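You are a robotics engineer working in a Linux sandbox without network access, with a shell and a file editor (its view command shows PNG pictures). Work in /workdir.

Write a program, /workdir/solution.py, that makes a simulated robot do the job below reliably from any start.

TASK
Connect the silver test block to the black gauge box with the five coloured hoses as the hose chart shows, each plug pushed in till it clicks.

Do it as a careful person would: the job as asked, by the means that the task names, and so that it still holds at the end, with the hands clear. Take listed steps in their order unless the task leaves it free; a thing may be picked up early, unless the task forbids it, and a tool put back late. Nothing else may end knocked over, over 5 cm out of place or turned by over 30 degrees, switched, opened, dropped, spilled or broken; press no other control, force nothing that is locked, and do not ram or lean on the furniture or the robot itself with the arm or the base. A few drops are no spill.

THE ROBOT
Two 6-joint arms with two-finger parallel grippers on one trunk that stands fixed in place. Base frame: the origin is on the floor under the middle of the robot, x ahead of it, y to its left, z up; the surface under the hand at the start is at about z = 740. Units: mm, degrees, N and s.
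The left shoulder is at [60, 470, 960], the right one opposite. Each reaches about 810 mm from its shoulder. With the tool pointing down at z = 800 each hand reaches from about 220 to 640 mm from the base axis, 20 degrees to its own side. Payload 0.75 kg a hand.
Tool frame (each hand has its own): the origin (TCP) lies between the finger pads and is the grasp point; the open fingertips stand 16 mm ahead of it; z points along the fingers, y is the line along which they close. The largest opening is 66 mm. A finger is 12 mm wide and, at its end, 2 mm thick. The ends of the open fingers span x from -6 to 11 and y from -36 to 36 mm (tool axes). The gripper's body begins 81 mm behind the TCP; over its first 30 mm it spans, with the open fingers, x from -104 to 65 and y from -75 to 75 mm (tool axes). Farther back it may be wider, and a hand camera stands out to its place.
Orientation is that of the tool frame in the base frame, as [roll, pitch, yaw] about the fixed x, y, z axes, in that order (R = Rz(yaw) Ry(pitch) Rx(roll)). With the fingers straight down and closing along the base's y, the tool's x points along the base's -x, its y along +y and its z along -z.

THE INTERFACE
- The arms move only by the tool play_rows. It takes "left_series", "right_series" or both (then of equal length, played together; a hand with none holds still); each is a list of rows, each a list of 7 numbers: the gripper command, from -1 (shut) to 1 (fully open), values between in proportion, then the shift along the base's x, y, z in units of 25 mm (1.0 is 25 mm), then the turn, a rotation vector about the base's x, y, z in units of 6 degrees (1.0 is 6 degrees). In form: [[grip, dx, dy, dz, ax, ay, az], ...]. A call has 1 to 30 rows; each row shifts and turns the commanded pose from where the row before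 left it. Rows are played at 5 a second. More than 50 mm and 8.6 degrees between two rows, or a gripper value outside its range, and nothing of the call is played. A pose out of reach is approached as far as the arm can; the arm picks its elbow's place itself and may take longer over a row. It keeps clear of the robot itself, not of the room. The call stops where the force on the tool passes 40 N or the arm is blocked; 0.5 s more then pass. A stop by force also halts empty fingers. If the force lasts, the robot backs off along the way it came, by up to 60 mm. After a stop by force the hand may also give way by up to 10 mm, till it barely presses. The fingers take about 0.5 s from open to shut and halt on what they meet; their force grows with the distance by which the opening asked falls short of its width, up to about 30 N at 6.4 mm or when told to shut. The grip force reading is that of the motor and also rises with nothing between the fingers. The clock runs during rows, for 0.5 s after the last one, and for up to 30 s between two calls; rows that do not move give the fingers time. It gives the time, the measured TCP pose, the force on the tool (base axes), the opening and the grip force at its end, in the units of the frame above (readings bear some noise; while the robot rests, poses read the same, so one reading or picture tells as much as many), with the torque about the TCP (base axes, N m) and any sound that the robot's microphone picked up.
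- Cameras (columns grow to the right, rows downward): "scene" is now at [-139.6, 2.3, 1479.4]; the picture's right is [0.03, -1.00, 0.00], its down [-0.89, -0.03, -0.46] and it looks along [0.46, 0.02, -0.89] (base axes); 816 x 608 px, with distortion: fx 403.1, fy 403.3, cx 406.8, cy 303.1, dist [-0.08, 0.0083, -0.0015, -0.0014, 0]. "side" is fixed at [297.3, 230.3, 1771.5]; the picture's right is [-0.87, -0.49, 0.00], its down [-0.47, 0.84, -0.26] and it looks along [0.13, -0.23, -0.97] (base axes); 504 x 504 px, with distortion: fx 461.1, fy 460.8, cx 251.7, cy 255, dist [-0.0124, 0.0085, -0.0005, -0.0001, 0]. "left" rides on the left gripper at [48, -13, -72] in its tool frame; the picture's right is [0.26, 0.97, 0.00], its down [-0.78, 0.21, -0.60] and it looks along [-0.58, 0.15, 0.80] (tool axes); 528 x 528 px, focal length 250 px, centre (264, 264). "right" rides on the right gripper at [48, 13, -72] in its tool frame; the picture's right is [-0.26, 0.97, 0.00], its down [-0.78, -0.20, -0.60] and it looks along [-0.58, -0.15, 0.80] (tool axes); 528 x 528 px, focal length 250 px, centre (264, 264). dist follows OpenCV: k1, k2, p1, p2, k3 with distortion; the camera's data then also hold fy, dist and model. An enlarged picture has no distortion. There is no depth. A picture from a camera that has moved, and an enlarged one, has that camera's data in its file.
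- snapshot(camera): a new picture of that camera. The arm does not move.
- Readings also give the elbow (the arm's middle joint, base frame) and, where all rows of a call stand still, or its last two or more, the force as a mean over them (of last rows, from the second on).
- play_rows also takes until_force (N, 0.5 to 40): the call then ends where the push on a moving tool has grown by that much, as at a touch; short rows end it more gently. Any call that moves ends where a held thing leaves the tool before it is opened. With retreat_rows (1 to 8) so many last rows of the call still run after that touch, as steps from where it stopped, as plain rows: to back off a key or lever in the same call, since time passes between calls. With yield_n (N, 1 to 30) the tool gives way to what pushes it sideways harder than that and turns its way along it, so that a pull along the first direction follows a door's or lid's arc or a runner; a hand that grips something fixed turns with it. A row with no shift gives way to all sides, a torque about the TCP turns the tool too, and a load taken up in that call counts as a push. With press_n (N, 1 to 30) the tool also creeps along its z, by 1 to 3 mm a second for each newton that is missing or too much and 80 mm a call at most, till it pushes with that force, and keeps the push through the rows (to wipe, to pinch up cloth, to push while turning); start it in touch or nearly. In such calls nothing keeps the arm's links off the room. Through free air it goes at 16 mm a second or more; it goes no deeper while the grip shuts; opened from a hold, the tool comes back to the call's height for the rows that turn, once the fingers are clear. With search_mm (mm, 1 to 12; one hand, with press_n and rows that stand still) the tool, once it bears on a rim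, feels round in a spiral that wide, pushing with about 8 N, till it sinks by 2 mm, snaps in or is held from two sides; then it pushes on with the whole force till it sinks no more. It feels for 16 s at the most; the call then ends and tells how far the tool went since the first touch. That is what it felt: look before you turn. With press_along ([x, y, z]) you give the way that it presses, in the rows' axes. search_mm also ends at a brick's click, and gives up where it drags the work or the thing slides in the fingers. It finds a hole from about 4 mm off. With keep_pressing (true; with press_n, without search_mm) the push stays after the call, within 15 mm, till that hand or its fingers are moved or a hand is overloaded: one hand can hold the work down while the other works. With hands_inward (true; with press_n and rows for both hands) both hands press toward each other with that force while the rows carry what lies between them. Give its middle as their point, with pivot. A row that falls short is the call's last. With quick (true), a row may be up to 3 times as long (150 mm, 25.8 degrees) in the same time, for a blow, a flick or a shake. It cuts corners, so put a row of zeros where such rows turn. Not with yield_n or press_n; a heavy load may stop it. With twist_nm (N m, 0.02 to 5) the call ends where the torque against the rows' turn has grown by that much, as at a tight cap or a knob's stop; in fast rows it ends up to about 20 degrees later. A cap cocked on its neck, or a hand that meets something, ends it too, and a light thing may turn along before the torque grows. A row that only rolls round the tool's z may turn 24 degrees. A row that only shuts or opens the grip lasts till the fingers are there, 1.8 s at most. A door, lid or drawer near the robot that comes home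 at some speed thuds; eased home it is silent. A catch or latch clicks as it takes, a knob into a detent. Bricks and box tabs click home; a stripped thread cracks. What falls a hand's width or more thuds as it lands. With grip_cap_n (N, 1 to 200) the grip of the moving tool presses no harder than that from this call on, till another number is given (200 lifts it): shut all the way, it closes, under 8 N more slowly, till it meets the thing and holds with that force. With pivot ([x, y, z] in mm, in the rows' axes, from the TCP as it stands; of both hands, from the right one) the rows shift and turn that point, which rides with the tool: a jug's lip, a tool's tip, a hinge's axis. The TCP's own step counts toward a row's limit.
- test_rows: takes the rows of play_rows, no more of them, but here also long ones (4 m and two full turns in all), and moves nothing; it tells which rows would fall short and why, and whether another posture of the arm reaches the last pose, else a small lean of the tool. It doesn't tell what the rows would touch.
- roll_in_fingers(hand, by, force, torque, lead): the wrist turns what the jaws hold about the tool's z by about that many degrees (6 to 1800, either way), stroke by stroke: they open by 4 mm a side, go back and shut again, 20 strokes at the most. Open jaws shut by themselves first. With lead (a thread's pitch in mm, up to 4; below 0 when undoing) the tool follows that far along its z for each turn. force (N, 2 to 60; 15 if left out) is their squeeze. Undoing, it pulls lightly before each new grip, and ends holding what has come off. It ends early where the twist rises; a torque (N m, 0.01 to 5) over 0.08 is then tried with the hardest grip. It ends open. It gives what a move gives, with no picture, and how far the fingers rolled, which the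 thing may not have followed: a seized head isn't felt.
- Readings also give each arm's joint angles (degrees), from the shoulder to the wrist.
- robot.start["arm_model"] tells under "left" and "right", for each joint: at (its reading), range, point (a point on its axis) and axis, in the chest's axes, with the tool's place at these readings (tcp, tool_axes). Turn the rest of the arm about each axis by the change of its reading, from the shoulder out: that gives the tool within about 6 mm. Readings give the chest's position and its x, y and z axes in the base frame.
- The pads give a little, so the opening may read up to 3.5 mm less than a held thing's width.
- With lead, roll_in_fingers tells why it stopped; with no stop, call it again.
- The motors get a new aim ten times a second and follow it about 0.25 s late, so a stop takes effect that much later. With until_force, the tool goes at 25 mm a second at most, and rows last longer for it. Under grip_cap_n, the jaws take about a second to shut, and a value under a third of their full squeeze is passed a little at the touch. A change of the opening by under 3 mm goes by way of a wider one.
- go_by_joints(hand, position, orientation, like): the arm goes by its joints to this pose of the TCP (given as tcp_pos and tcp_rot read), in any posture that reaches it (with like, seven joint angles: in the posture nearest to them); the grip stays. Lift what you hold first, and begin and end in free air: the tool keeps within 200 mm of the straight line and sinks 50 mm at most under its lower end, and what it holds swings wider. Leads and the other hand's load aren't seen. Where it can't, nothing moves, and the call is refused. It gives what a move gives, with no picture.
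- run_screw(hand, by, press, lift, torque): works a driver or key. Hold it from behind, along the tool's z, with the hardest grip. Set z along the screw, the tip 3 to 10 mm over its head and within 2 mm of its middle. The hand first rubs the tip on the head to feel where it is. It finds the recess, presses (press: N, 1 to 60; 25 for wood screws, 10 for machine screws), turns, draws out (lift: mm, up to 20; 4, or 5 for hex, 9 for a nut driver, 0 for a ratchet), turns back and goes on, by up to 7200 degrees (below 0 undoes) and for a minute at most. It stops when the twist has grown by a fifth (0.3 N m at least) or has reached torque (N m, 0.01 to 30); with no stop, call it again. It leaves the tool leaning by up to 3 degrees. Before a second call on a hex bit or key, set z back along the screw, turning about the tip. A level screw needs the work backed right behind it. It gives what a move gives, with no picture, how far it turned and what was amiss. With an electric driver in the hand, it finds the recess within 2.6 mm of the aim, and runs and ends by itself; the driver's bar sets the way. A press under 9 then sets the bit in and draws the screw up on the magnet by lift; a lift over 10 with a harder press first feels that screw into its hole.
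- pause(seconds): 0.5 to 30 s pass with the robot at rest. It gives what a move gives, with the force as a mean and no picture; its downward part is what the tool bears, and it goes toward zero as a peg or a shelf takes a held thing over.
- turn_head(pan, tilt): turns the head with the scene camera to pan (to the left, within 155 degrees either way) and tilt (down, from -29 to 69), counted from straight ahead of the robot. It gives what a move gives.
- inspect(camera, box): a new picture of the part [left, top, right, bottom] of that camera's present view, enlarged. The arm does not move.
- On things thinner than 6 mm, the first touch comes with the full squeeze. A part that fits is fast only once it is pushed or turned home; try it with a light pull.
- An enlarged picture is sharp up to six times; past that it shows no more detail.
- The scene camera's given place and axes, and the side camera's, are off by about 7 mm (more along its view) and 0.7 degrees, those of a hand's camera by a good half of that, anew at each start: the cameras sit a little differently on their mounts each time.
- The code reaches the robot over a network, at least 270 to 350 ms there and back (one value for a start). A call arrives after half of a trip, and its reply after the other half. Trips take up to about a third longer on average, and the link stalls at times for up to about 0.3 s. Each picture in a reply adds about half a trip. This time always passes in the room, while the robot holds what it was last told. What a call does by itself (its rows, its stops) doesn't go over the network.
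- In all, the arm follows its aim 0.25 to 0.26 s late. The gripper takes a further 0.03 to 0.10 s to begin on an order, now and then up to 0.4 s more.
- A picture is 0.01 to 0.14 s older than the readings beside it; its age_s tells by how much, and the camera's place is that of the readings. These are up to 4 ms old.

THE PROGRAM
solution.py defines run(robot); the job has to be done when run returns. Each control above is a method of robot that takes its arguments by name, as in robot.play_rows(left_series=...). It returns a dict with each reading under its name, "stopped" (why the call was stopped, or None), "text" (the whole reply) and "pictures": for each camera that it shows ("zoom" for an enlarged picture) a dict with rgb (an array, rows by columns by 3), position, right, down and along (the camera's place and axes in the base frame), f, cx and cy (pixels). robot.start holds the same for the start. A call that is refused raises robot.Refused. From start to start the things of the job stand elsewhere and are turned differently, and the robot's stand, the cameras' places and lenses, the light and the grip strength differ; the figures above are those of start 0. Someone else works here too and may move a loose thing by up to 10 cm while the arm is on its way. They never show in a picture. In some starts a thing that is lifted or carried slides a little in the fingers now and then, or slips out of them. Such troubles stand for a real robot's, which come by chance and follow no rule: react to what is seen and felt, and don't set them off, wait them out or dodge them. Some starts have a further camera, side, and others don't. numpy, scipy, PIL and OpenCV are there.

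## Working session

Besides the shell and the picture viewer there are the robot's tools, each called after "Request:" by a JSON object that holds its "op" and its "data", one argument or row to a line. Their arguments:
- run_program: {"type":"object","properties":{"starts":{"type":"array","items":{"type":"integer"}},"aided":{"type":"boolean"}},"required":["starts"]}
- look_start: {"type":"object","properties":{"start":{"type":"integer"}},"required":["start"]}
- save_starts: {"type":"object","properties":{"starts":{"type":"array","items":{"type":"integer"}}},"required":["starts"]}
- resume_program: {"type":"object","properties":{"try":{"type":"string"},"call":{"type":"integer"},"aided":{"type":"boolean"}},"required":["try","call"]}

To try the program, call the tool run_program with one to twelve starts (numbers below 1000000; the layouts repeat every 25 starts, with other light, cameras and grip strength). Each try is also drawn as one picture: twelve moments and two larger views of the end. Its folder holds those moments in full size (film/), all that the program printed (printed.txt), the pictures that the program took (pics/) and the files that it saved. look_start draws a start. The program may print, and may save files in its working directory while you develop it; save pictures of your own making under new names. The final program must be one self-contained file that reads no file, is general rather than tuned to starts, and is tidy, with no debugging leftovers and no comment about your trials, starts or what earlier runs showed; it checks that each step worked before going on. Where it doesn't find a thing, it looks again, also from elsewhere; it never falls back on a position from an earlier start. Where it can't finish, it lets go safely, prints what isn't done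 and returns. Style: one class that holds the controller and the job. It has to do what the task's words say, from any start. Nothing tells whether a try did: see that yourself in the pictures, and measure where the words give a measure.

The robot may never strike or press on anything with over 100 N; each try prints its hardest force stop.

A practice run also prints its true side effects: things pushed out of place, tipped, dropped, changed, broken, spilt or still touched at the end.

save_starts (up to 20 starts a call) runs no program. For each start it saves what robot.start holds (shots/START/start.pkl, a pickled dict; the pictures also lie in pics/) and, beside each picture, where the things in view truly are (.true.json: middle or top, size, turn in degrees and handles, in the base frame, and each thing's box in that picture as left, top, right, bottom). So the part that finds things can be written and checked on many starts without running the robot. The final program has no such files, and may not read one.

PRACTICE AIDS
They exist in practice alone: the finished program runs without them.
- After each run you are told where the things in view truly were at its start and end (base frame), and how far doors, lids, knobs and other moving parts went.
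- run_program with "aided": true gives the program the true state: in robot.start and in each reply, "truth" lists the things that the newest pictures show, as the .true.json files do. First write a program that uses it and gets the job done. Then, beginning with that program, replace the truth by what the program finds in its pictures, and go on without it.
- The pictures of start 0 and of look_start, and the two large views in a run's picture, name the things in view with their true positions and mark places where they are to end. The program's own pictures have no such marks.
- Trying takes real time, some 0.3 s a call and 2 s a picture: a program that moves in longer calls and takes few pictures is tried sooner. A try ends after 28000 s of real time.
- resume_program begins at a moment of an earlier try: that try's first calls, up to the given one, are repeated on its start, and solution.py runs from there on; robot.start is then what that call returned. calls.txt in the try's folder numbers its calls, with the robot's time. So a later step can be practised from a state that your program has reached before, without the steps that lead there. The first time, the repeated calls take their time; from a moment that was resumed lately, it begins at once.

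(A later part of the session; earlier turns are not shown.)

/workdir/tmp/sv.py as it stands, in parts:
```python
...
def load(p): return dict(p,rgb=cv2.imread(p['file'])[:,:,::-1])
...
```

```bash
cd /workdir; ls tmp runs shots; cat tmp/ed.py tmp/s.py tmp/w.sh tmp/o.py tmp/sv.py tmp/k.py
```

```text
runs:
003_start4
004_start0
005_start0
005_start1
005_start2
006_start0
007_start25
007_start26
007_start27
007_start28
007_start29
007_start30
007_start31
007_start32
007_start33
007_start34
007_start35
007_start36
008_start39
009_start0
010_start0
011_start0
012_start0
013_start0
014_start0
015_start0
016_start0
017_start0
018_start0
018_start1
019_start0
020_start0
021_start0
022_start0
023_start0
023_start1
023_start2
024_start0
024_start1
024_start10
024_start11
024_start2
024_start3
024_start4
024_start5
024_start6
024_start7
024_start8
024_start9
025_start0

shots:
0
1
10
11
12
13
14
15
16
17
18
19
2
20
21
22
23
24
3
4
5
6
7
8
9

tmp:
a.png
an1.py
an2.py
an3.py
an4.py
an5.py
an6.py
an7.py
b.png
base.py
base2.py
base3.py
cmd.py
col.py
dist.py
ed.py
f1.pkl
f1.py
f2.py
f3.py
f4.py
f5.py
f6.py
fr.py
g1.py
g2.py
g3.py
g4.py
geo.py
k.py
k1.py
k2.py
k3.py
k4.py
k4_0.pkl
k4_1.pkl
k5.py
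kin.py
lg.py
load.py
m.py
m0.png
m18.png
m9.png
mont.py
o.py
reach.py
s.py
s1.py
src_v1
src_v2
src_v3
sv.py
sv1.py
t1.py
t2.py
t3.py
t4.py
t5.py
t6.py
t7.py
tr.py
tr2.py
v1.py
vis.py
w.sh
def sub(path, old, new):
    s=open(path).read(); assert s.count(old)==1,(old,s.count(old)); open(path,'w').write(s.replace(old,new))
def cut(path, start, end, new):
    s=open(path).read(); i=s.index(start); j=s.index(end,i); open(path,'w').write(s[:i]+new+s[j:])
H,G,V,J,D='src/a_head.py','src/b_geo.py','src/c_vis.py','src/d_job.py','src/dev.py'
# s.py run [starts] : compact story of each try
import sys,glob,re
for d in sorted(glob.glob(f'runs/{sys.argv[1]}_start*'),key=lambda d:int(d.split('start')[1])):
    s=d.split('start')[1]
    if sys.argv[2:] and s not in sys.argv[2:]: continue
    out=[]
    for l in open(d+'/dbg.txt'):
        w=l.split()
        if '====' in l: out.append(f'\n   [{w[0]} {" ".join(w[3:])}]')
        elif 'RESULT' in l:
            ok='click True' in l; a=re.findall(r'\[([^\]]*)\]',l)[-1].split()
            out.append(w[3][0].upper()+('+' if ok else ('s' if 'seated True' in l else 'x'))+('' if ok and abs(float(a[0])-9.7)<1.5 and max(abs(float(x)) for x in a[1:])<1.2 else '@%s(%.1f,%.1f,%.1f)'%(w[0],*map(float,a))))
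        elif len(w)>1 and w[1].isupper() and w[1] not in('HEARD',) and w[1].isalpha(): out.append(w[1]+'@'+w[0])
        elif 'HEARD' in l and 'snap' not in l: out.append(w[2]+'@'+w[0])
        elif 'spot' in l and '[]' in l: out.append('nospot'+w[2][0])
        elif 'Traceback' in l: out.append('CRASH')
    print(s,' '.join(out).replace('\n   ',''))
#!/bin/bash
# w.sh run_start t0 t1 [exclude-regex]
awk -v a=$2 -v b=$3 '$1=="->"{if(p)printf " %s", $2; next} {p=($1>=a && $1<=b)} p{printf "\n%s",$0}' runs/$1/dbg.txt | grep -v "${4:- move \| glide \|  at }" | sed 's/np.float32//g; s/array//g; s/  */ /g' | cut -c1-${5:-170}
# o.py cols size run:num ... -> tmp/a.png
import sys,cv2,numpy as np,glob
cols,size=int(sys.argv[1]),int(sys.argv[2]); ims=[]
for a in sys.argv[3:]:
    r,ns=a.split(':')
    for n in ns.split(','):
        im=cv2.imread(f'runs/{r}/o{int(n):03d}.jpg'); s=size/max(im.shape[:2]); im=cv2.resize(im,None,fx=s,fy=s,interpolation=cv2.INTER_AREA)
        c=np.zeros((size,size,3),'uint8'); c[:im.shape[0],:im.shape[1]]=im[:size,:size]; cv2.putText(c,f'{r} {n}',(3,14),0,0.5,(255,0,255)); ims.append(c)
while len(ims)%cols: ims.append(np.zeros_like(ims[0]))
cv2.imwrite('tmp/a.png',np.vstack([np.hstack(ims[i:i+cols]) for i in range(0,len(ims),cols)]))
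# sv.py cols width run:t ... : survey top views (x up, y left) at the surveys nearest those times
exec(open('tmp/k.py').read())
import json
def surveys(run):
    am,log=pickle.load(open(f'runs/{run}/log.pkl','rb'))
    Z=sorted(glob.glob(f'runs/{run}/pics/*_zoom.png'),key=lambda p:int(p.split('/')[-1].split('_')[0]))
    out=[];k=0;t=0
    for n,kw,r in log:
        t=r.get('t',t)
        if n=='inspect':
            if kw['camera']=='scene':
                p=dict(r['pics']['zoom'],file=Z[k])
                if out and out[-1][0]==t: out[-1][1].append(p)
                else: out.append((t,[p]))
            k+=1
    return out
def load(p): return dict(p,rgb=cv2.imread(p['file'])[:,:,::-1])
if __name__=='__main__':
    ims=[]
    for a in sys.argv[3:]:
        run,ts=a.split(':'); S=surveys(run)
        for t in ts.split(','):
            tt,P=min(S,key=lambda s:abs(s[0]-float(t))); V=[make_view(load(p),0) for p in P]
            for v in V: v.tones=v.rgb
            im=top_view(V,LYING_Z)[::-1,::-1,::-1]; im=np.clip(255*(im/255)**0.8,0,255).astype('uint8')
            w=int(sys.argv[2]); im=cv2.resize(im,(w,w*MAP_SIZE[0]//MAP_SIZE[1]),interpolation=cv2.INTER_AREA); cv2.putText(im,f'{run} {tt}',(3,14),0,0.5,(255,0,255)); ims.append(im)
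    grid(ims,int(sys.argv[1]))
import sys,glob,pickle,time
def note(*a): pass
def keep(*a): pass
for f in ('a_head','b_geo','c_vis'): exec(open(f'src/{f}.py').read())
np.set_printoptions(precision=2,suppress=True,linewidth=200)
cv2.setNumThreads(1)
def cases(pat):
    out=[]
    for d in sorted(glob.glob(f'runs/{pat}')):
        Z=sorted(glob.glob(d+'/pics/*_zoom.png'),key=lambda p:int(p.split('/')[-1].split('_')[0]))
        try: K=pickle.load(open(d+'/kept.pkl','rb'))
        except Exception: continue
        for n,t,gaps,mats,pos,axes,f,centre,hid,args in K:
            hand='left' if pos[1]<0 else 'right'
            if n>=len(Z): continue
            out.append(SimpleNamespace(run=d[5:],t=t,file=Z[n],hand=hand,gap=gaps[hand],mat=mats[hand],pos=pos,axes=axes,f=f,centre=centre,hid=hid,args=args,colour=args[0],held=gaps[hand]<20))
    return out
def view_of(c):
    rgb=cv2.imread(c.file)[:,:,::-1].astype(np.float32)
    v=SimpleNamespace(rgb=rgb,tones=log_colours(rgb)-c.mat,clear=np.ones(rgb.shape[:2],np.float32),pos=c.pos,axes=c.axes,f=c.f,centre=c.centre)
    if c.hid:
        for s in (1,-1): hide(v,finger_corners(c.gap,s))
    return v
def overlay(v,found,txt='',size=380,base=None):
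    im=np.clip(255*(v.rgb/255)**0.7,0,255).astype('uint8') if base is None else base
    im=np.ascontiguousarray(im)
    c=project(v,found.pos); r=22*v.f/((found.pos-v.pos)@v.axes[:,2]); s=size/(2*r)
    M=np.array([[s,0,size/2-s*c[0]],[0,s,size/2-s*c[1]]]); im=cv2.warpAffine(im,M,(size,size),flags=cv2.INTER_LINEAR)
    for u,w in zip(project(v,found.points@found.axes.T+found.pos),found.support):
        cv2.circle(im,tuple(np.round((M@np.r_[u,1])*8).astype(int).tolist()),7,(255,0,255) if w>0.25 else (0,255,255),-1,cv2.LINE_AA,3)
    cv2.putText(im,txt,(2,12),0,0.42,(255,255,0)); return im[:,:,::-1]
def grid(ims,cols):
    while len(ims)%cols: ims.append(np.zeros_like(ims[0]))
    cv2.imwrite('tmp/a.png',np.vstack([np.hstack(ims[i:i+cols]) for i in range(0,len(ims),cols)]))
def pitch(f): return np.degrees(np.arcsin(f.axes[2,0]))
```

```bash
cd /workdir && ls shots/4 shots/4/pics && python3 tmp/s.py 024 && python3 tmp/sv.py 3 640 024_start0:0 024_start1:0 024_start2:0 024_start3:0 024_start4:0 024_start5:0 024_start6:0 024_start7:0 024_start8:0 024_start9:0 024_start10:0 024_start11:0
```

```text
shots/4:
pics
start.pkl

shots/4/pics:
000_left.json
000_left.png
000_left.true.json
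000_right.json
000_right.png
000_right.true.json
000_scene.json
000_scene.png
000_scene.true.json
000_side.json
000_side.png
000_side.true.json
0 [10.7 yellow] Lx@62.6(0.9,-1.0,1.3) L+ R+@132.4(12.3,-0.3,0.8) [141.8 red] L+@198.0(11.2,0.1,-0.5) R+@236.1(13.1,-1.2,-0.7) [245.6 blue] nospotr EMPTY@278.9 L+@313.7(11.2,-0.1,-0.3) [330.3 white] L+ R+@420.1(11.2,-0.4,-0.4) [429.6 green] L+ R+
1 [13.1 blue] L+ R+ [115.0 red] L+ R+ [212.5 yellow] L+ R+ [310.3 white] L+ R+ [412.9 green] L+ R+
2 [10.7 yellow] L+ R+@101.5(20.9,-3.4,3.2) [110.1 blue] L+ Rx@191.5(3.9,0.5,1.1) R+ [233.1 red] L+ R+@333.1(15.0,1.8,8.1) [342.7 white] L+ R+@431.9(9.2,0.3,1.8) [441.6 green] R+ [502.7 green] L+
3 [10.7 blue] L+ R+ [111.0 red] L+ R+ [206.8 white] L+ R+ [307.9 green] Rx@355.1(5.4,0.5,0.5) R+
4 [10.5 blue] L+ Rx@95.7(-1.6,0.7,11.4) pop@115.2 [118.9 red] nospotr nospotr [134.1 white] STOPPED@151.3 Ls@206.2(22.6,-1.6,3.4) L+@239.9(13.3,-0.2,0.9) [264.8 green] L+@318.1(11.5,0.4,-0.3) R+@357.9(9.1,-0.8,4.1) [367.5 red] EMPTY@386.3 pop@386.3 STOPPED@390.2 [390.2 white] thud@390.2 R+@448.3(7.0,0.3,1.8) [457.6 blue] EMPTY@485.1 [498.7 yellow]
5 [10.5 yellow] L+@67.3(13.7,-0.1,-0.3) R+ [107.8 blue] L+ R+ [202.3 red] L+@257.1(10.3,-1.2,-0.8) R+@290.7(11.2,0.1,-0.5) [300.4 white] L+ R+@389.0(11.7,-0.5,-0.1) [398.6 green] L+@448.7(8.6,-1.5,0.6) R+
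6 [10.6 yellow] L+ R+ [105.5 blue] L+ R+@193.5(11.5,0.1,-0.1) [203.3 red] L+ R+ [297.0 white] L+ Rs@396.0(25.6,-5.5,2.9) EMPTY@396.0 CRASH
7 [10.6 red] L+@62.0(5.3,-2.4,2.7) Rs@110.8(18.0,0.4,7.5) R+@144.9(11.6,-1.1,-0.9) [154.5 white] Lx@203.8(-2.4,-2.9,-2.4) L+ R+ [279.7 green] L+@339.1(12.7,1.3,0.1) R+ [383.1 yellow] STOPPED@401.9 EMPTY@401.9 R+ [444.7 blue] L+ R+@535.2(10.7,-1.6,1.0) [545.0 yellow] L+
8 [10.5 blue] L+ R+ [103.8 yellow] STOPPED@126.6 L+ STOPPED@173.4 STOPPED@178.0 [186.2 red] STOPPED@208.7 L+ STOPPED@246.2 STOPPED@248.7 STOPPED@251.2 [264.6 white] L+@322.5(13.4,-0.3,1.7) R+@358.7(22.6,-3.6,0.2) [368.2 green] L+ R+@460.4(12.4,0.2,0.8) [469.8 red] R+@523.9(22.9,-2.0,1.2)
9 [10.6 green] L+ R+ [115.8 blue] L+ R+ [216.6 yellow] L+@273.8(11.5,0.3,0.1) R+@309.1(11.8,-0.2,0.8) [318.2 white] L+ R+@426.4(19.0,-7.4,15.0) [435.7 red] L+ R+
10 [10.3 blue] Ls@74.5(32.7,2.5,7.9) L+@110.4(18.9,0.1,1.7) Rx@141.0(2.9,1.3,1.5) R+ [180.6 red] L+ R+@267.6(7.6,1.1,0.4) [276.7 yellow] Ls@343.9(36.8,-7.2,13.7) EMPTY@343.9 CRASH
11 [10.5 yellow] L+ R+ [103.6 white] L+ R+@201.0(14.9,-2.4,3.4) [210.9 green] L+ R+ [309.1 red] L+ R+ [403.9 blue] L+@457.8(13.7,0.4,-0.3) R+
```

View /workdir/tmp/a.png

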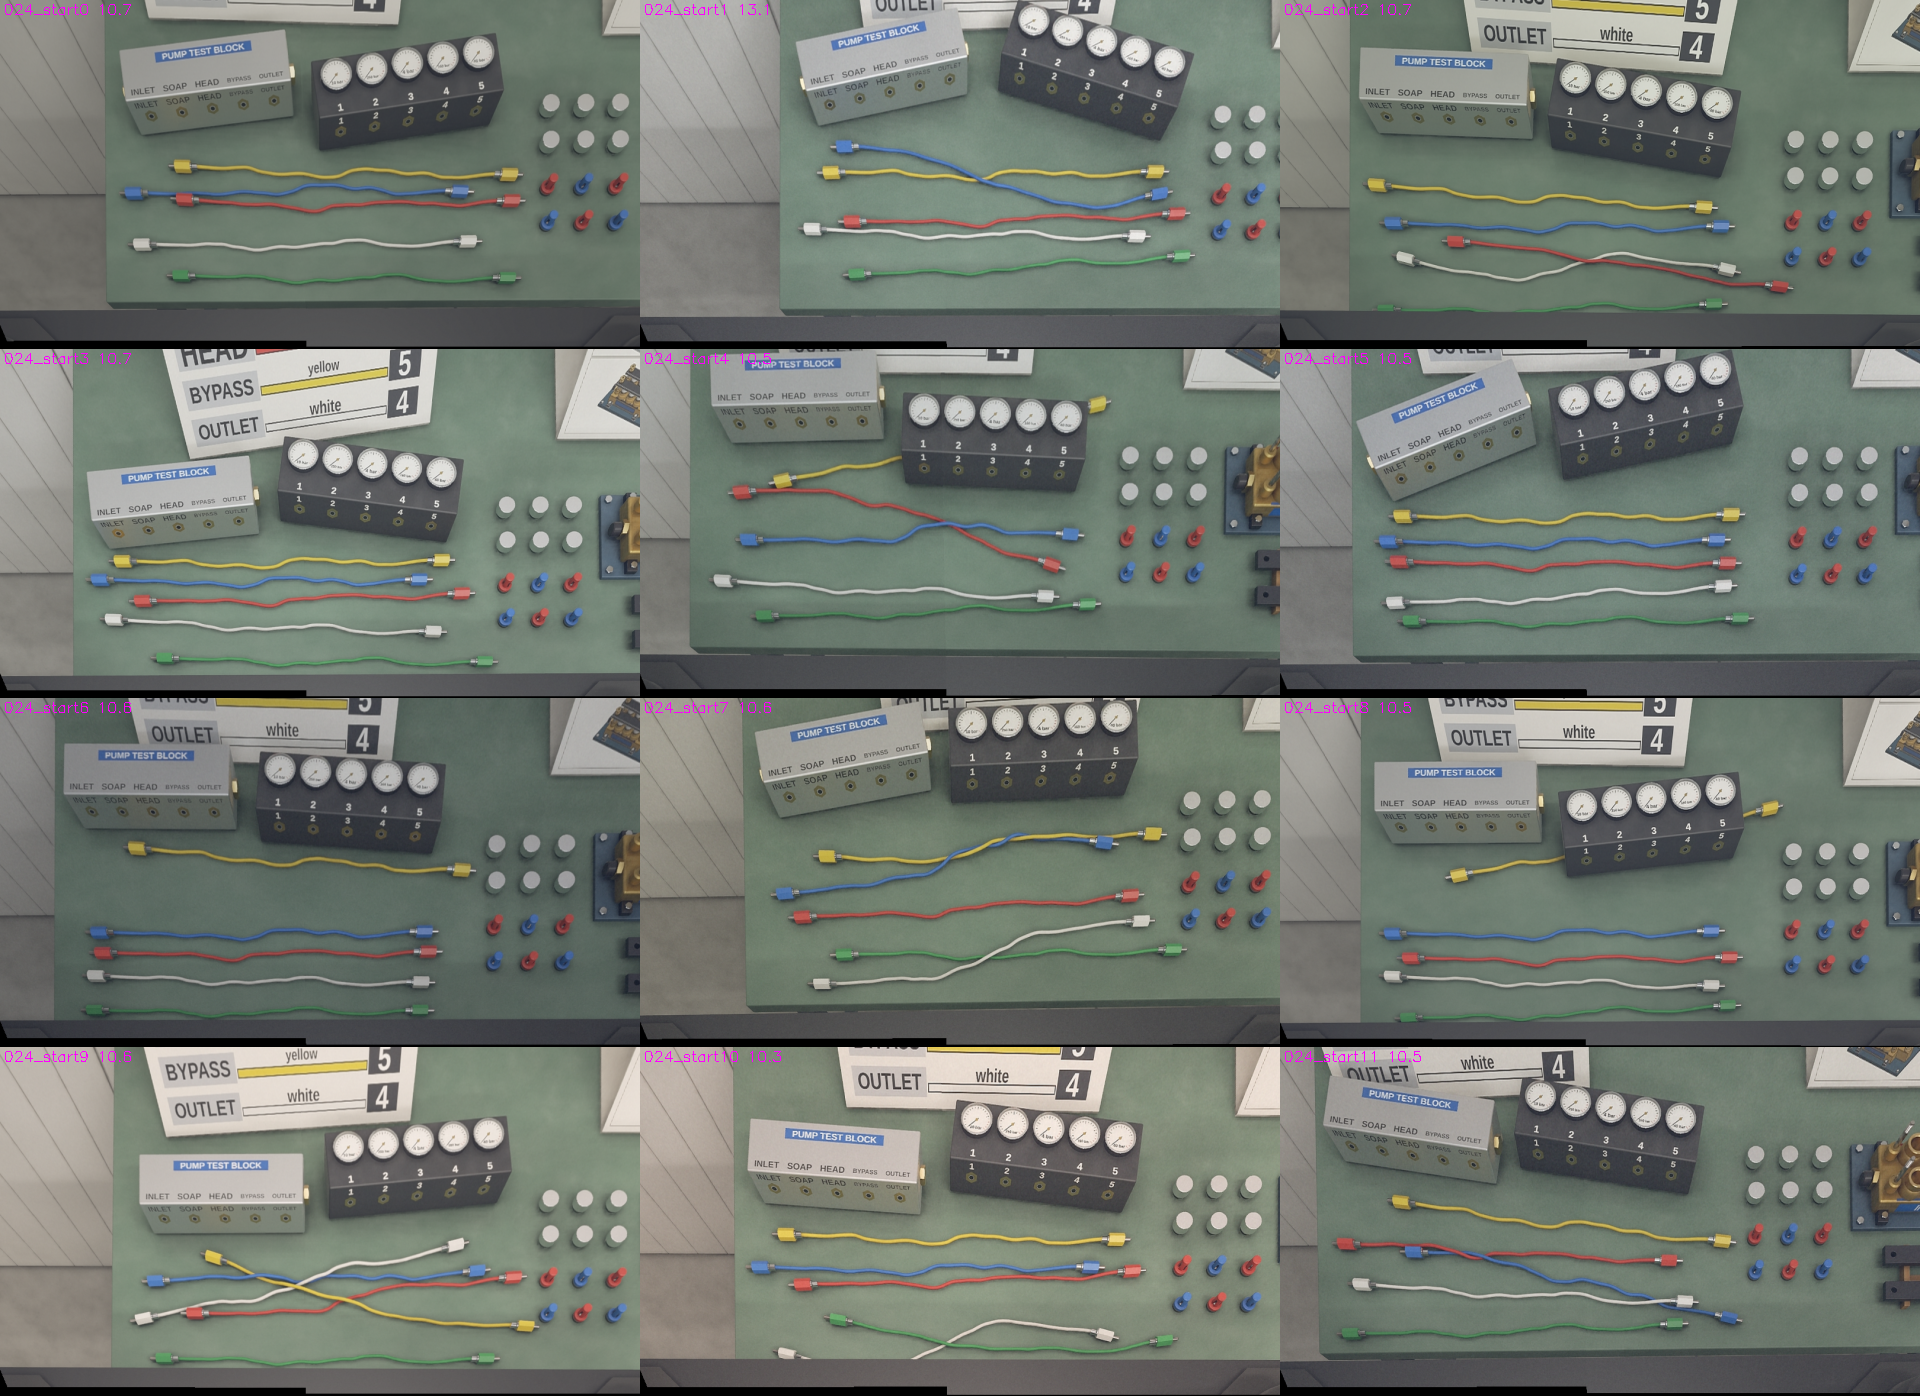

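```bash
cd /workdir && python3 tmp/sv.py 3 640 024_start0:141,245,429 024_start1:115,212,412 024_start3:111,206,307 024_start5:202,300,398
```

```text
(no output)
```

View /workdir/tmp/a.png

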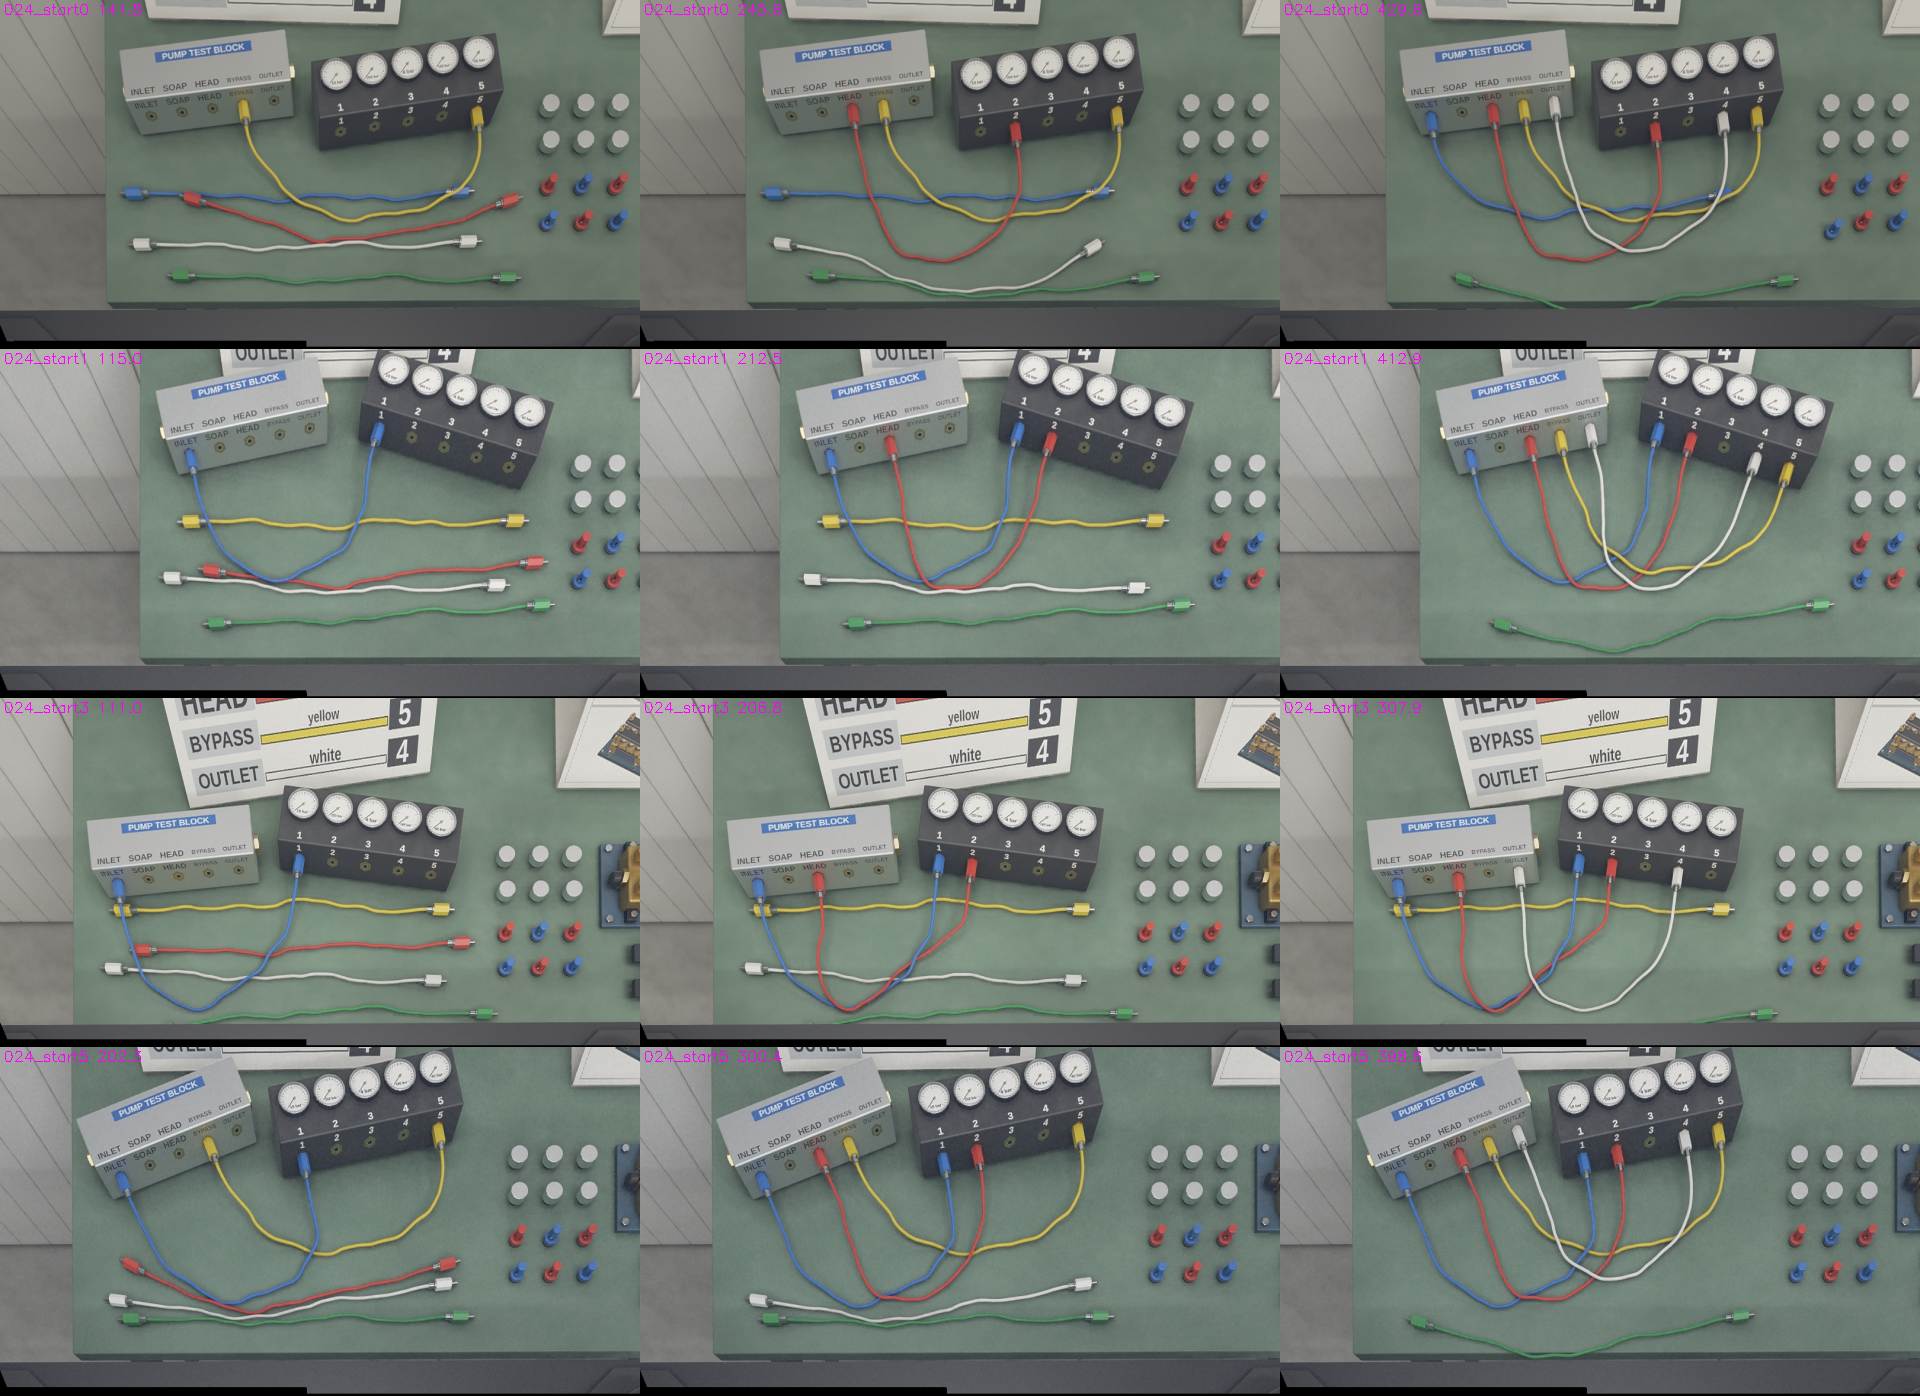

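```bash
cd /workdir && tmp/w.sh 024_start2 84 102 " move \|  at " 190; echo; echo ------; tmp/w.sh 024_start9 410 427 " move \|  at " 190
```

```text
 85.0 glide right [2.1 0.27 0.64] err [-0.84 0.66 0.16] [-1 0 -1 1 -1 -1]
 85.0 lined [57.3 0.4 0.16] q [ 45.04 32.63 102.16 -29.38 33.23 79.88]
 86.3 slide F 0.0 [-1.64 0.85 -0.08] lead [-0.36 -0.87 -0.45 0.01 -0.55 -0.51] [-4.1, 0.7, -6.0] 
 87.5 slide F 1.4 [-0.57 0.69 0.17] lead [-0.57 -0.93 -0.57 -0.09 -0.48 -0.43] [-4.8, 1.0, -7.6] 
 88.8 slide F 2.1 [0.45 0.81 0.21] lead [-0.76 -0.96 -0.69 -0.03 -0.41 -0.69] [-6.2, 1.3, -7.8] 
 90.0 slide F 2.9 [1.6 0.75 0.07] lead [-0.83 -1.04 -0.65 -0.55 -0.55 0.39] [-8.9, -1.1, -8.7] 
 91.2 slide F 3.6 [3.76 0.86 0.7 ] lead [-0.98 -1.07 -0.72 -0.13 -0.43 -0.49] [-4.8, 2.3, -6.9] 
 92.5 slide F 3.6 [4.27 0.86 0.56] lead [-1.13 -1.08 -0.65 -0.41 -0.84 -0.11] [-10.6, -1.3, -5.8] 
 93.8 slide F 4.8 [5.08 0.84 0.67] lead [-1.37 -1.18 -0.66 -0.59 -0.95 -0.36] [-14.0, 0.6, -6.4] 
 95.1 slide F 5.8 [7.31 0.49 1.01] lead [-1.36 -1.21 -0.74 -0.78 -0.78 0.18] [-13.3, -0.8, -7.9] 
 96.3 slide F 5.8 [13.75 -1.22 1.81] lead [-0.73 -1.21 -0.63 -0.94 -0.4 0.76] [-7.3, 1.1, -10.1] 
 97.6 press [14.25 -1.15 1.92] lead [-1.13 -1.36 -0.72 -1.24 -0.52 0.72] [-13.5, -0.2, -6.3] 
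 97.6 HEARD snap call 70
 98.9 press [19.74 -2.95 3.26] lead [-1.03 -1.47 -0.82 -0.62 -0.17 0.33] [-7.1, 1.1, -12.0] snap
101.5 RESULT yellow right lean [22. 0.] seated True click True [20.88 -3.44 3.23]
101.5 held right [ 5.88 -0.67 8.44] pitch 23.80 yaw 1.61 q 0.41 gap 13.90 o023
101.5 socket right q 0.05 shown 0.09 sd [1.05 0.2 1.07] [0.75 0.75 0.75] rel [ 3.29 -1.05 -4.55] o024

------

410.9 press [13.51 -6.59 11.15] lead [-1.37 -2.24 -1.45 -0.48 -0.9 0.19] [-14.6, -5.4, -4.9] 
416.0 press [13.55 -6.14 11.3 ] lead [-0.34 -0.18 -0.23 1.29 -0.13 -1.28] [-0.8, 0.2, -0.6] 
417.3 press [14.11 -6.7 11.65] lead [-0.54 -0.34 -0.45 2.06 -0.29 -2.01] [-5.9, -0.8, 0.1] 
418.6 press [13.8 -6.61 11.4 ] lead [-0.81 -0.52 -0.67 0.17 -0.53 -0.1 ] [-11.1, -4.1, 0.0] 
419.9 press [14.18 -6.86 11.71] lead [-1.02 -0.67 -0.87 -0.59 -0.72 0.58] [-12.2, -5.4, -0.2] 
421.2 press [15.59 -8.18 12.02] lead [-1.04 -0.88 -0.98 -2.63 -0.88 2.52] [-13.1, -2.3, 0.7] 
422.6 press [18.16 -8.18 14.33] lead [-1.15 -1. -1.08 -1.78 -0.67 1.76] [-12.9, -3.4, -1.2] 
422.6 HEARD snap call 312
423.8 press [19.19 -8. 15.05] lead [-1.36 -1.18 -1.12 -3.74 -0.92 3.56] [-14.7, -3.2, -2.3] snap
426.4 RESULT white right lean [22. 0.] seated True click True [19.04 -7.42 14.99]
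426.4 held right [ 5.49 -0.35 16.78] pitch 31.96 yaw 0.51 q 0.38 gap 13.90 o089
426.4 socket right q 0.01 shown 0.22 sd [1.22 0.35 0.89] [0.75 0.75 0.75] rel [ 8.4 4.6 -5.98] o090
```

```bash
cd /workdir && tmp/w.sh 024_start1 44 105 " move \|  at " 190; cat tmp/lg.py; cat runs/024_start1/printed.txt | head -20
```

```text
 44.7 held left [ 2.3 0.31 13.91] pitch 19.10 yaw 0.31 q 0.41 gap 15.80 o012
 44.7 socket left q 0.65 shown 1.00 sd [0.37 0.03 0.19] [0.41 0.56 0.58] rel [47.08 1.09 -0.01] o013
 48.8 glide left [ 3.47 -0.1 0.43] err [-0.77 0.34 -0.63] [-1 1 -1 1 1 -1]
 48.8 held left [ 2.34 0.32 13.85] pitch 19.11 yaw 0.37 q 0.39 gap 15.80 o014
 48.8 socket left q 0.53 shown 0.75 sd [0.39 0.05 0.23] [0.38 0.49 0.4 ] rel [35.04 -0.16 0.73] o015
 51.0 glide left [ 3.64 -0.57 0.52] err [ 0.46 -0.66 0.43] [-1 1 -1 1 1 -1]
 52.2 glide left [ 2.05 0.63 -0.42] err [-0.5 0.88 -0.78] [-1 1 -1 1 1 -1]
 53.5 glide left [ 2.52 -0.92 0.82] err [-0.15 -0.41 0.38] [-1 1 -1 1 1 -1]
 54.8 glide left [ 1.62 0.45 -0.42] err [ 0.08 -0.6 0.62] [-1 1 -1 1 0 -1]
 54.8 lined [57.3 -0.35 -0.19] q [ 32.8 38.95 87.03 -18.05 40.79 53.02]
 56.1 slide F 0.0 [ 0.31 -0.51 0.67] lead [-0.18 1.23 -0.54 0.07 0.22 -0.12] [-11.0, 5.5, 3.7] 
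 57.4 slide F 0.6 [ 0.96 -0.25 0.77] lead [-0.36 1.27 -0.73 0.07 0.17 -0.46] [-13.3, 6.5, 3.4] 
 58.6 slide F 1.7 [ 1.89 -0.5 0.68] lead [-0.51 1.1 -0.59 -0.42 -0.11 -0.03] [-14.2, 6.1, 1.3] 
 59.9 slide F 2.6 [ 3.66 -0.41 0.53] lead [-0.63 0.98 -0.61 -0.47 -0.05 -0.23] [-13.5, 5.8, 2.1] 
 61.2 slide F 2.7 [ 4.76 -0.36 0.58] lead [-0.76 0.95 -0.55 -0.43 -0.37 -0.37] [-17.7, 7.2, 3.4] 
 62.4 slide F 3.5 [ 5.27 -0.32 0.58] lead [-0.97 0.97 -0.73 -0.46 -0.4 -0.59] [-15.7, 4.1, 3.7] 
 63.7 slide F 4.7 [ 6.27 -0.48 0.48] lead [-1.18 0.83 -0.75 -0.69 -0.47 -0.43] [-21.6, 6.1, 4.0] 
 65.0 slide F 5.5 [ 6.68 -0.42 0.49] lead [-1.42 0.81 -0.9 -0.68 -0.59 -0.62] [-19.3, 4.0, 4.0] 
 65.0 HEARD snap call 46
 66.3 press [ 9.12 -0.45 0.68] lead [-1.63 0.58 -0.92 -0.97 -0.48 0.03] [-19.2, 1.0, 1.3] snap
 68.8 RESULT blue left lean [22. 0.] seated True click True [ 9.29 -0.44 0.73]
 68.8 held left [ 2.35 0.32 13.8 ] pitch 18.42 yaw 0.54 q 0.35 gap 15.80 o016
 68.8 socket left q 0.29 shown 0.23 sd [1. 0.16 0.62] [0.58 0.74 0.64] rel [15.14 -0.48 -0.75] o017
 76.6 held right [-0.24 -0.55 11.99] pitch 21.90 yaw 0.26 q 0.48 gap 15.80 o018
 76.6 socket right q 0.73 shown 1.00 sd [0.57 0.04 0.21] [0.49 0.95 0.97] rel [75.68 -3.31 3.6 ] o019
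 80.2 held right [-0.12 -0.53 11.82] pitch 22.02 yaw 0.30 q 0.52 gap 15.80 o020
 80.2 socket right q 0.67 shown 0.93 sd [0.43 0.05 0.2 ] [0.4 0.64 0.58] rel [47.15 1.16 0.89] o021
 84.2 glide right [ 3.69 -0.41 -0.46] err [-0.14 -0.6 -0.14] [-1 1 -1 1 1 -1]
 84.2 held right [-0.1 -0.53 11.8 ] pitch 22.05 yaw 0.33 q 0.54 gap 15.80 o022
 84.2 socket right q 0.62 shown 0.73 sd [0.27 0.03 0.14] [0.35 0.47 0.43] rel [34.68 0.07 0.06] o023
 86.4 glide right [ 3.28 -0.05 0.03] err [ 0.38 0.11 -0.09] [-1 1 -1 1 1 -1]
 87.7 glide right [ 2.13 -0.15 0.1 ] err [-0.26 0.51 -0. ] [-1 1 -1 1 1 -1]
 88.9 glide right [ 2.25 -0.56 -0.04] err [-0.08 -0.04 -0.46] [-1 1 -1 1 1 -1]
 90.3 glide right [1.58 0.04 0.46] err [-0.37 0.12 0.14] [-1 1 -1 1 1 -1]
 90.3 lined [57.3 -0.17 -0.42] q [ 38.8 50.9 68.32 -11.15 30.49 70.13]
 91.5 slide F 0.0 [-0.18 -0.08 0.5 ] lead [-0.21 1.31 -0.66 0.25 0.32 -0.3 ] [-13.1, -9.9, 3.8] 
 92.8 slide F 0.6 [ 2.04 -0.18 0.37] lead [-0.39 1.2 -0.68 0.6 0.5 -0.97] [-9.3, -3.4, 3.6] 
 94.1 slide F 0.6 [ 2.57 -0.14 0.32] lead [-0.56 1.36 -1.05 1. 0.71 -1.43] [-16.5, -10.5, 5.9] 
 95.4 slide F 1.8 [ 4.29 -0.23 0.47] lead [-0.68 1.25 -0.97 0.05 0.62 -0.24] [-16.5, -9.7, 3.4] 
 96.6 slide F 2.1 [5.4 0.06 0.45] lead [-0.8 1.15 -0.69 -0.18 0.15 -0.18] [-20.8, -11.9, 4.9] 
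 97.9 slide F 2.8 [5.92 0.09 0.46] lead [-1.08 1.21 -0.96 -0.14 0.31 -0.44] [-11.4, -4.1, 4.3] 
 99.2 slide F 4.0 [6.94 0.11 0.15] lead [-1.44 1.01 -0.79 -0.14 0.05 -0.66] [-24.4, -10.7, 5.4] 
100.5 slide F 4.7 [ 7.25 0.43 -0.07] lead [-1.76 0.95 -0.82 -0.19 -0.08 -0.7 ] [-25.8, -11.0, 5.2] 
101.8 press [9.27 0.17 0.04] lead [-2.21 0.77 -0.89 -0.41 0.04 -0.44] [-16.7, -2.0, 1.4] 
101.8 HEARD snap call 73
103.0 press [10.99 0.11 0.16] lead [-2.61 0.59 -0.88 -1.12 0.04 0.28] [-21.1, -1.6, 1.7] snap
import sys,pickle,numpy as np
np.set_printoptions(precision=2,suppress=True,linewidth=220)
# lg.py rundir hand t0 t1 [colour]
m,L=pickle.load(open(sys.argv[1]+'/log.pkl','rb')); h=sys.argv[2]; t0,t1=map(float,sys.argv[3:5]); col=sys.argv[5] if len(sys.argv)>5 else None
for i,(name,kw,r) in enumerate(L):
    if name=='play_rows' and t0<=r['t']<=t1 and h+'_series' in kw:
        R=np.array(kw[h+'_series'])
        tr=[(t['centre'],t['tilt']) for t in r.get('truth') or [] if col and t['name']==col+' test plug' and (t['centre'][1]>0)==(h=='left')]
        print(i+1,r['t'],len(R),R[:,1:4].sum(0)*25,R[:,4:].sum(0)*6,r[h+'_tcp_pos'],r[h+'_tcp_rot'],r[h+'_ft_force'],np.array(r[h+'_joint angles'])[[0,1,3,4,5,6]],*tr)
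All five hoses are connected.
```

```bash
cd /workdir
python3 - <<'E'
import pickle,glob,re,numpy as np
np.set_printoptions(precision=1,suppress=True,linewidth=200)
am,L=pickle.load(open('runs/024_start1/log.pkl','rb'))
for n,kw,r in L:
    if r.get('truth') and len(r['truth'])>8:
        for t in r['truth']: print({k:v for k,v in t.items() if k not in('box',)})
        break
E
cat tmp/dist.py
```

```text
{'name': 'blue test hose', 'centre': [451.0, -59.0, 744.0], 'corners': [[421.0, -302.0, 747.0], [421.0, -302.0, 747.0], [507.0, 182.0, 748.0], [507.0, 182.0, 748.0]], 'top_z': 748.0}
{'name': 'blue test plug', 'centre': [507.0, 206.0, 748.0], 'size': [17.0, 15.0, 48.0], 'yaw': -179.0, 'tilt': 90, 'foot_top_z': [736.0, 759.0]}
{'name': 'blue test plug', 'centre': [425.0, -326.0, 747.0], 'size': [17.0, 15.0, 48.0], 'yaw': 10.0, 'tilt': 90, 'foot_top_z': [736.0, 759.0]}
{'name': 'green test hose', 'centre': [304.0, -88.0, 743.0], 'corners': [[290.0, 161.0, 749.0], [318.0, -338.0, 749.0], [318.0, -338.0, 749.0], [290.0, 161.0, 749.0]], 'top_z': 749.0}
{'name': 'green test plug', 'centre': [289.0, 185.0, 749.0], 'size': [17.0, 15.0, 48.0], 'yaw': 174.0, 'tilt': 90, 'foot_top_z': [740.0, 757.0]}
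{'name': 'green test plug', 'centre': [319.0, -362.0, 749.0], 'size': [17.0, 15.0, 48.0], 'yaw': 4.0, 'tilt': 90, 'foot_top_z': [740.0, 757.0]}
{'name': 'red test hose', 'centre': [385.0, -81.0, 743.0], 'corners': [[379.0, 169.0, 749.0], [390.0, -331.0, 749.0], [390.0, -331.0, 749.0], [379.0, 169.0, 749.0]], 'top_z': 749.0}
{'name': 'red test plug', 'centre': [379.0, 193.0, 749.0], 'size': [17.0, 15.0, 48.0], 'yaw': 5.0, 'tilt': 90, 'foot_top_z': [740.0, 757.0]}
{'name': 'red test plug', 'centre': [391.0, -355.0, 749.0], 'size': [17.0, 15.0, 48.0], 'yaw': 2.0, 'tilt': 90, 'foot_top_z': [740.0, 757.0]}
{'name': 'yellow test hose', 'centre': [463.0, -45.0, 743.0], 'corners': [[463.0, 205.0, 749.0], [463.0, -295.0, 749.0], [463.0, -295.0, 749.0], [463.0, 205.0, 749.0]], 'top_z': 749.0}
{'name': 'yellow test plug', 'centre': [462.0, 229.0, 749.0], 'size': [17.0, 15.0, 48.0], 'yaw': -179.0, 'tilt': 90, 'foot_top_z': [740.0, 757.0]}
{'name': 'yellow test plug', 'centre': [462.0, -319.0, 749.0], 'size': [17.0, 15.0, 48.0], 'yaw': 1.0, 'tilt': 90, 'foot_top_z': [740.0, 757.0]}
{'name': 'white test hose', 'centre': [360.0, -14.0, 743.0], 'corners': [[365.0, 236.0, 749.0], [353.0, -264.0, 749.0], [353.0, -264.0, 749.0], [365.0, 236.0, 749.0]], 'top_z': 749.0}
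{'name': 'white test plug', 'centre': [366.0, 260.0, 749.0], 'size': [17.0, 15.0, 48.0], 'yaw': 153.0, 'tilt': 90, 'foot_top_z': [740.0, 757.0]}
{'name': 'white test plug', 'centre': [353.0, -288.0, 749.0], 'size': [17.0, 15.0, 48.0], 'yaw': 0.0, 'tilt': 90, 'foot_top_z': [740.0, 757.0]}
{'name': 'blue check valve', 'centre': [360.0, -427.0, 755.0], 'size': [22.0, 22.0, 30.0], 'yaw': 90.0, 'tilt': 0, 'foot_top_z': [740.0, 770.0]}
import pickle,glob,sys,numpy as np
np.set_printoptions(precision=0,suppress=True)
for d in sorted(glob.glob(f'runs/{sys.argv[1]}_start*'),key=lambda d:int(d.split('start')[1])):
    am,log=pickle.load(open(d+'/log.pkl','rb')); last={}; t=0; out=[]; low=-1
    for i,(n,kw,r) in enumerate(log):
        t=r.get('t',t)
        if 'left_finger_gap' in r and min(r['left_finger_gap'],r['right_finger_gap'])<20: low=t
        T=r.get('truth') or []
        if isinstance(T,dict): T=T.get('things',[])
        for th in T:
            nm=th['name']
            if 'plug' in nm or 'valve' in nm or 'cap' in nm: continue
            p=np.array(th.get('centre',th.get('top')))
            if nm in last and np.linalg.norm(p-last[nm][1])>12 and (low<last[nm][0]-8 or 'hose' not in nm): out.append(f'{nm[:10]} {last[nm][0]:.0f}-{t:.0f} {p-last[nm][1]}')
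            last[nm]=(t,p)
    print(d[5:],out[:8])
```

```bash
cd /workdir && cat > tmp/bx.py <<'E'
# bx.py run : box displacement per insertion
import pickle,glob,sys,re,numpy as np
np.set_printoptions(precision=1,suppress=True,linewidth=200)
rows=[]
for d in sorted(glob.glob(f'runs/{sys.argv[1]}_start*'),key=lambda d:int(d.split('start')[1])):
    am,log=pickle.load(open(d+'/log.pkl','rb')); t=0; T={'left':[],'right':[]}
    for n,kw,r in log:
        t=r.get('t',t)
        for th in r.get('truth') or []:
            h='left' if 'block' in th['name'] and 'test' in th['name'] else 'right' if 'gauge box' in th['name'] else None
            if h: T[h].append((t,*th.get('centre',th.get('top')),th['yaw']))
    t0=None;lead=None;F=0;k=0
    for l in open(d+'/dbg.txt'):
        w=l.split()
        if 'lined' in l: t0=float(w[0]); lead=None;F=0;k=0
        if ' slide F' in l or ' press ' in l:
            v=[float(x) for x in re.findall(r'lead \[([^\]]*)\]',l)[0].split()]
            if lead is None: lead=v[1]
            if 'slide' in l: F=float(w[3])
            elif 'snap' not in l: k+=1
        if 'RESULT' in l:
            h=w[3]; A=np.array(T[h]); t1=float(w[0])
            a=A[A[:,0]<=t0][-1]; b=A[A[:,0]>=t1-0.1]
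            if len(b): b=b[0]; rows.append((h,w[2],d.split('start')[1],t1,'ok' if 'click True' in l else 'NO',lead,F,k,np.linalg.norm(b[1:3]-a[1:3]),(b[4]-a[4]+90)%180-90))
for h in('left','right'):
    for c in('blue','green','red','yellow','white'):
        print(h,c,' | '.join('%s%s %+.0f F%.0f %.0fmm%+.0f'%(r[2],'' if r[4]=='ok' else 'X',r[5] or 0,r[6]+2*r[7],r[8],r[9]) for r in rows if r[:2]==(h,c)))
E
python3 tmp/bx.py 024
```

```text
Traceback (most recent call last):
  File "/workdir/tmp/bx.py", line 23, in <module>
    a=A[A[:,0]<=t0][-1]; b=A[A[:,0]>=t1-0.1]
      ~~~~~~~~~~~~~^^^^
IndexError: index -1 is out of bounds for axis 0 with size 0
```

```bash
cd /workdir && python3 - <<'E'
import pickle,glob,re,numpy as np
am,L=pickle.load(open('runs/024_start1/log.pkl','rb'))
S={}
for n,kw,r in L:
    for t in r.get('truth') or []: S[t['name']]=t
for k,t in S.items():
    if 'test hose' not in k and 'plug' not in k: print({k:v for k,v in t.items() if k not in('box',)})
E
```

```text
{'name': 'blue check valve', 'centre': [360.0, -427.0, 755.0], 'size': [22.0, 22.0, 30.0], 'yaw': 90.0, 'tilt': 0, 'foot_top_z': [740.0, 770.0]}
{'name': 'red check valve', 'centre': [360.0, -484.0, 755.0], 'size': [22.0, 22.0, 30.0], 'yaw': 170.0, 'tilt': 0, 'foot_top_z': [740.0, 770.0]}
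{'name': 'silver test block', 'centre': [612.0, 133.0, 773.0], 'size': [276.0, 80.0, 66.0], 'yaw': -78.0, 'tilt': 0, 'foot_top_z': [740.0, 806.0]}
{'name': 'black gauge box', 'centre': [604.0, -206.0, 776.0], 'size': [290.0, 90.0, 73.0], 'yaw': -107.0, 'tilt': 0, 'foot_top_z': [740.0, 813.0]}
```

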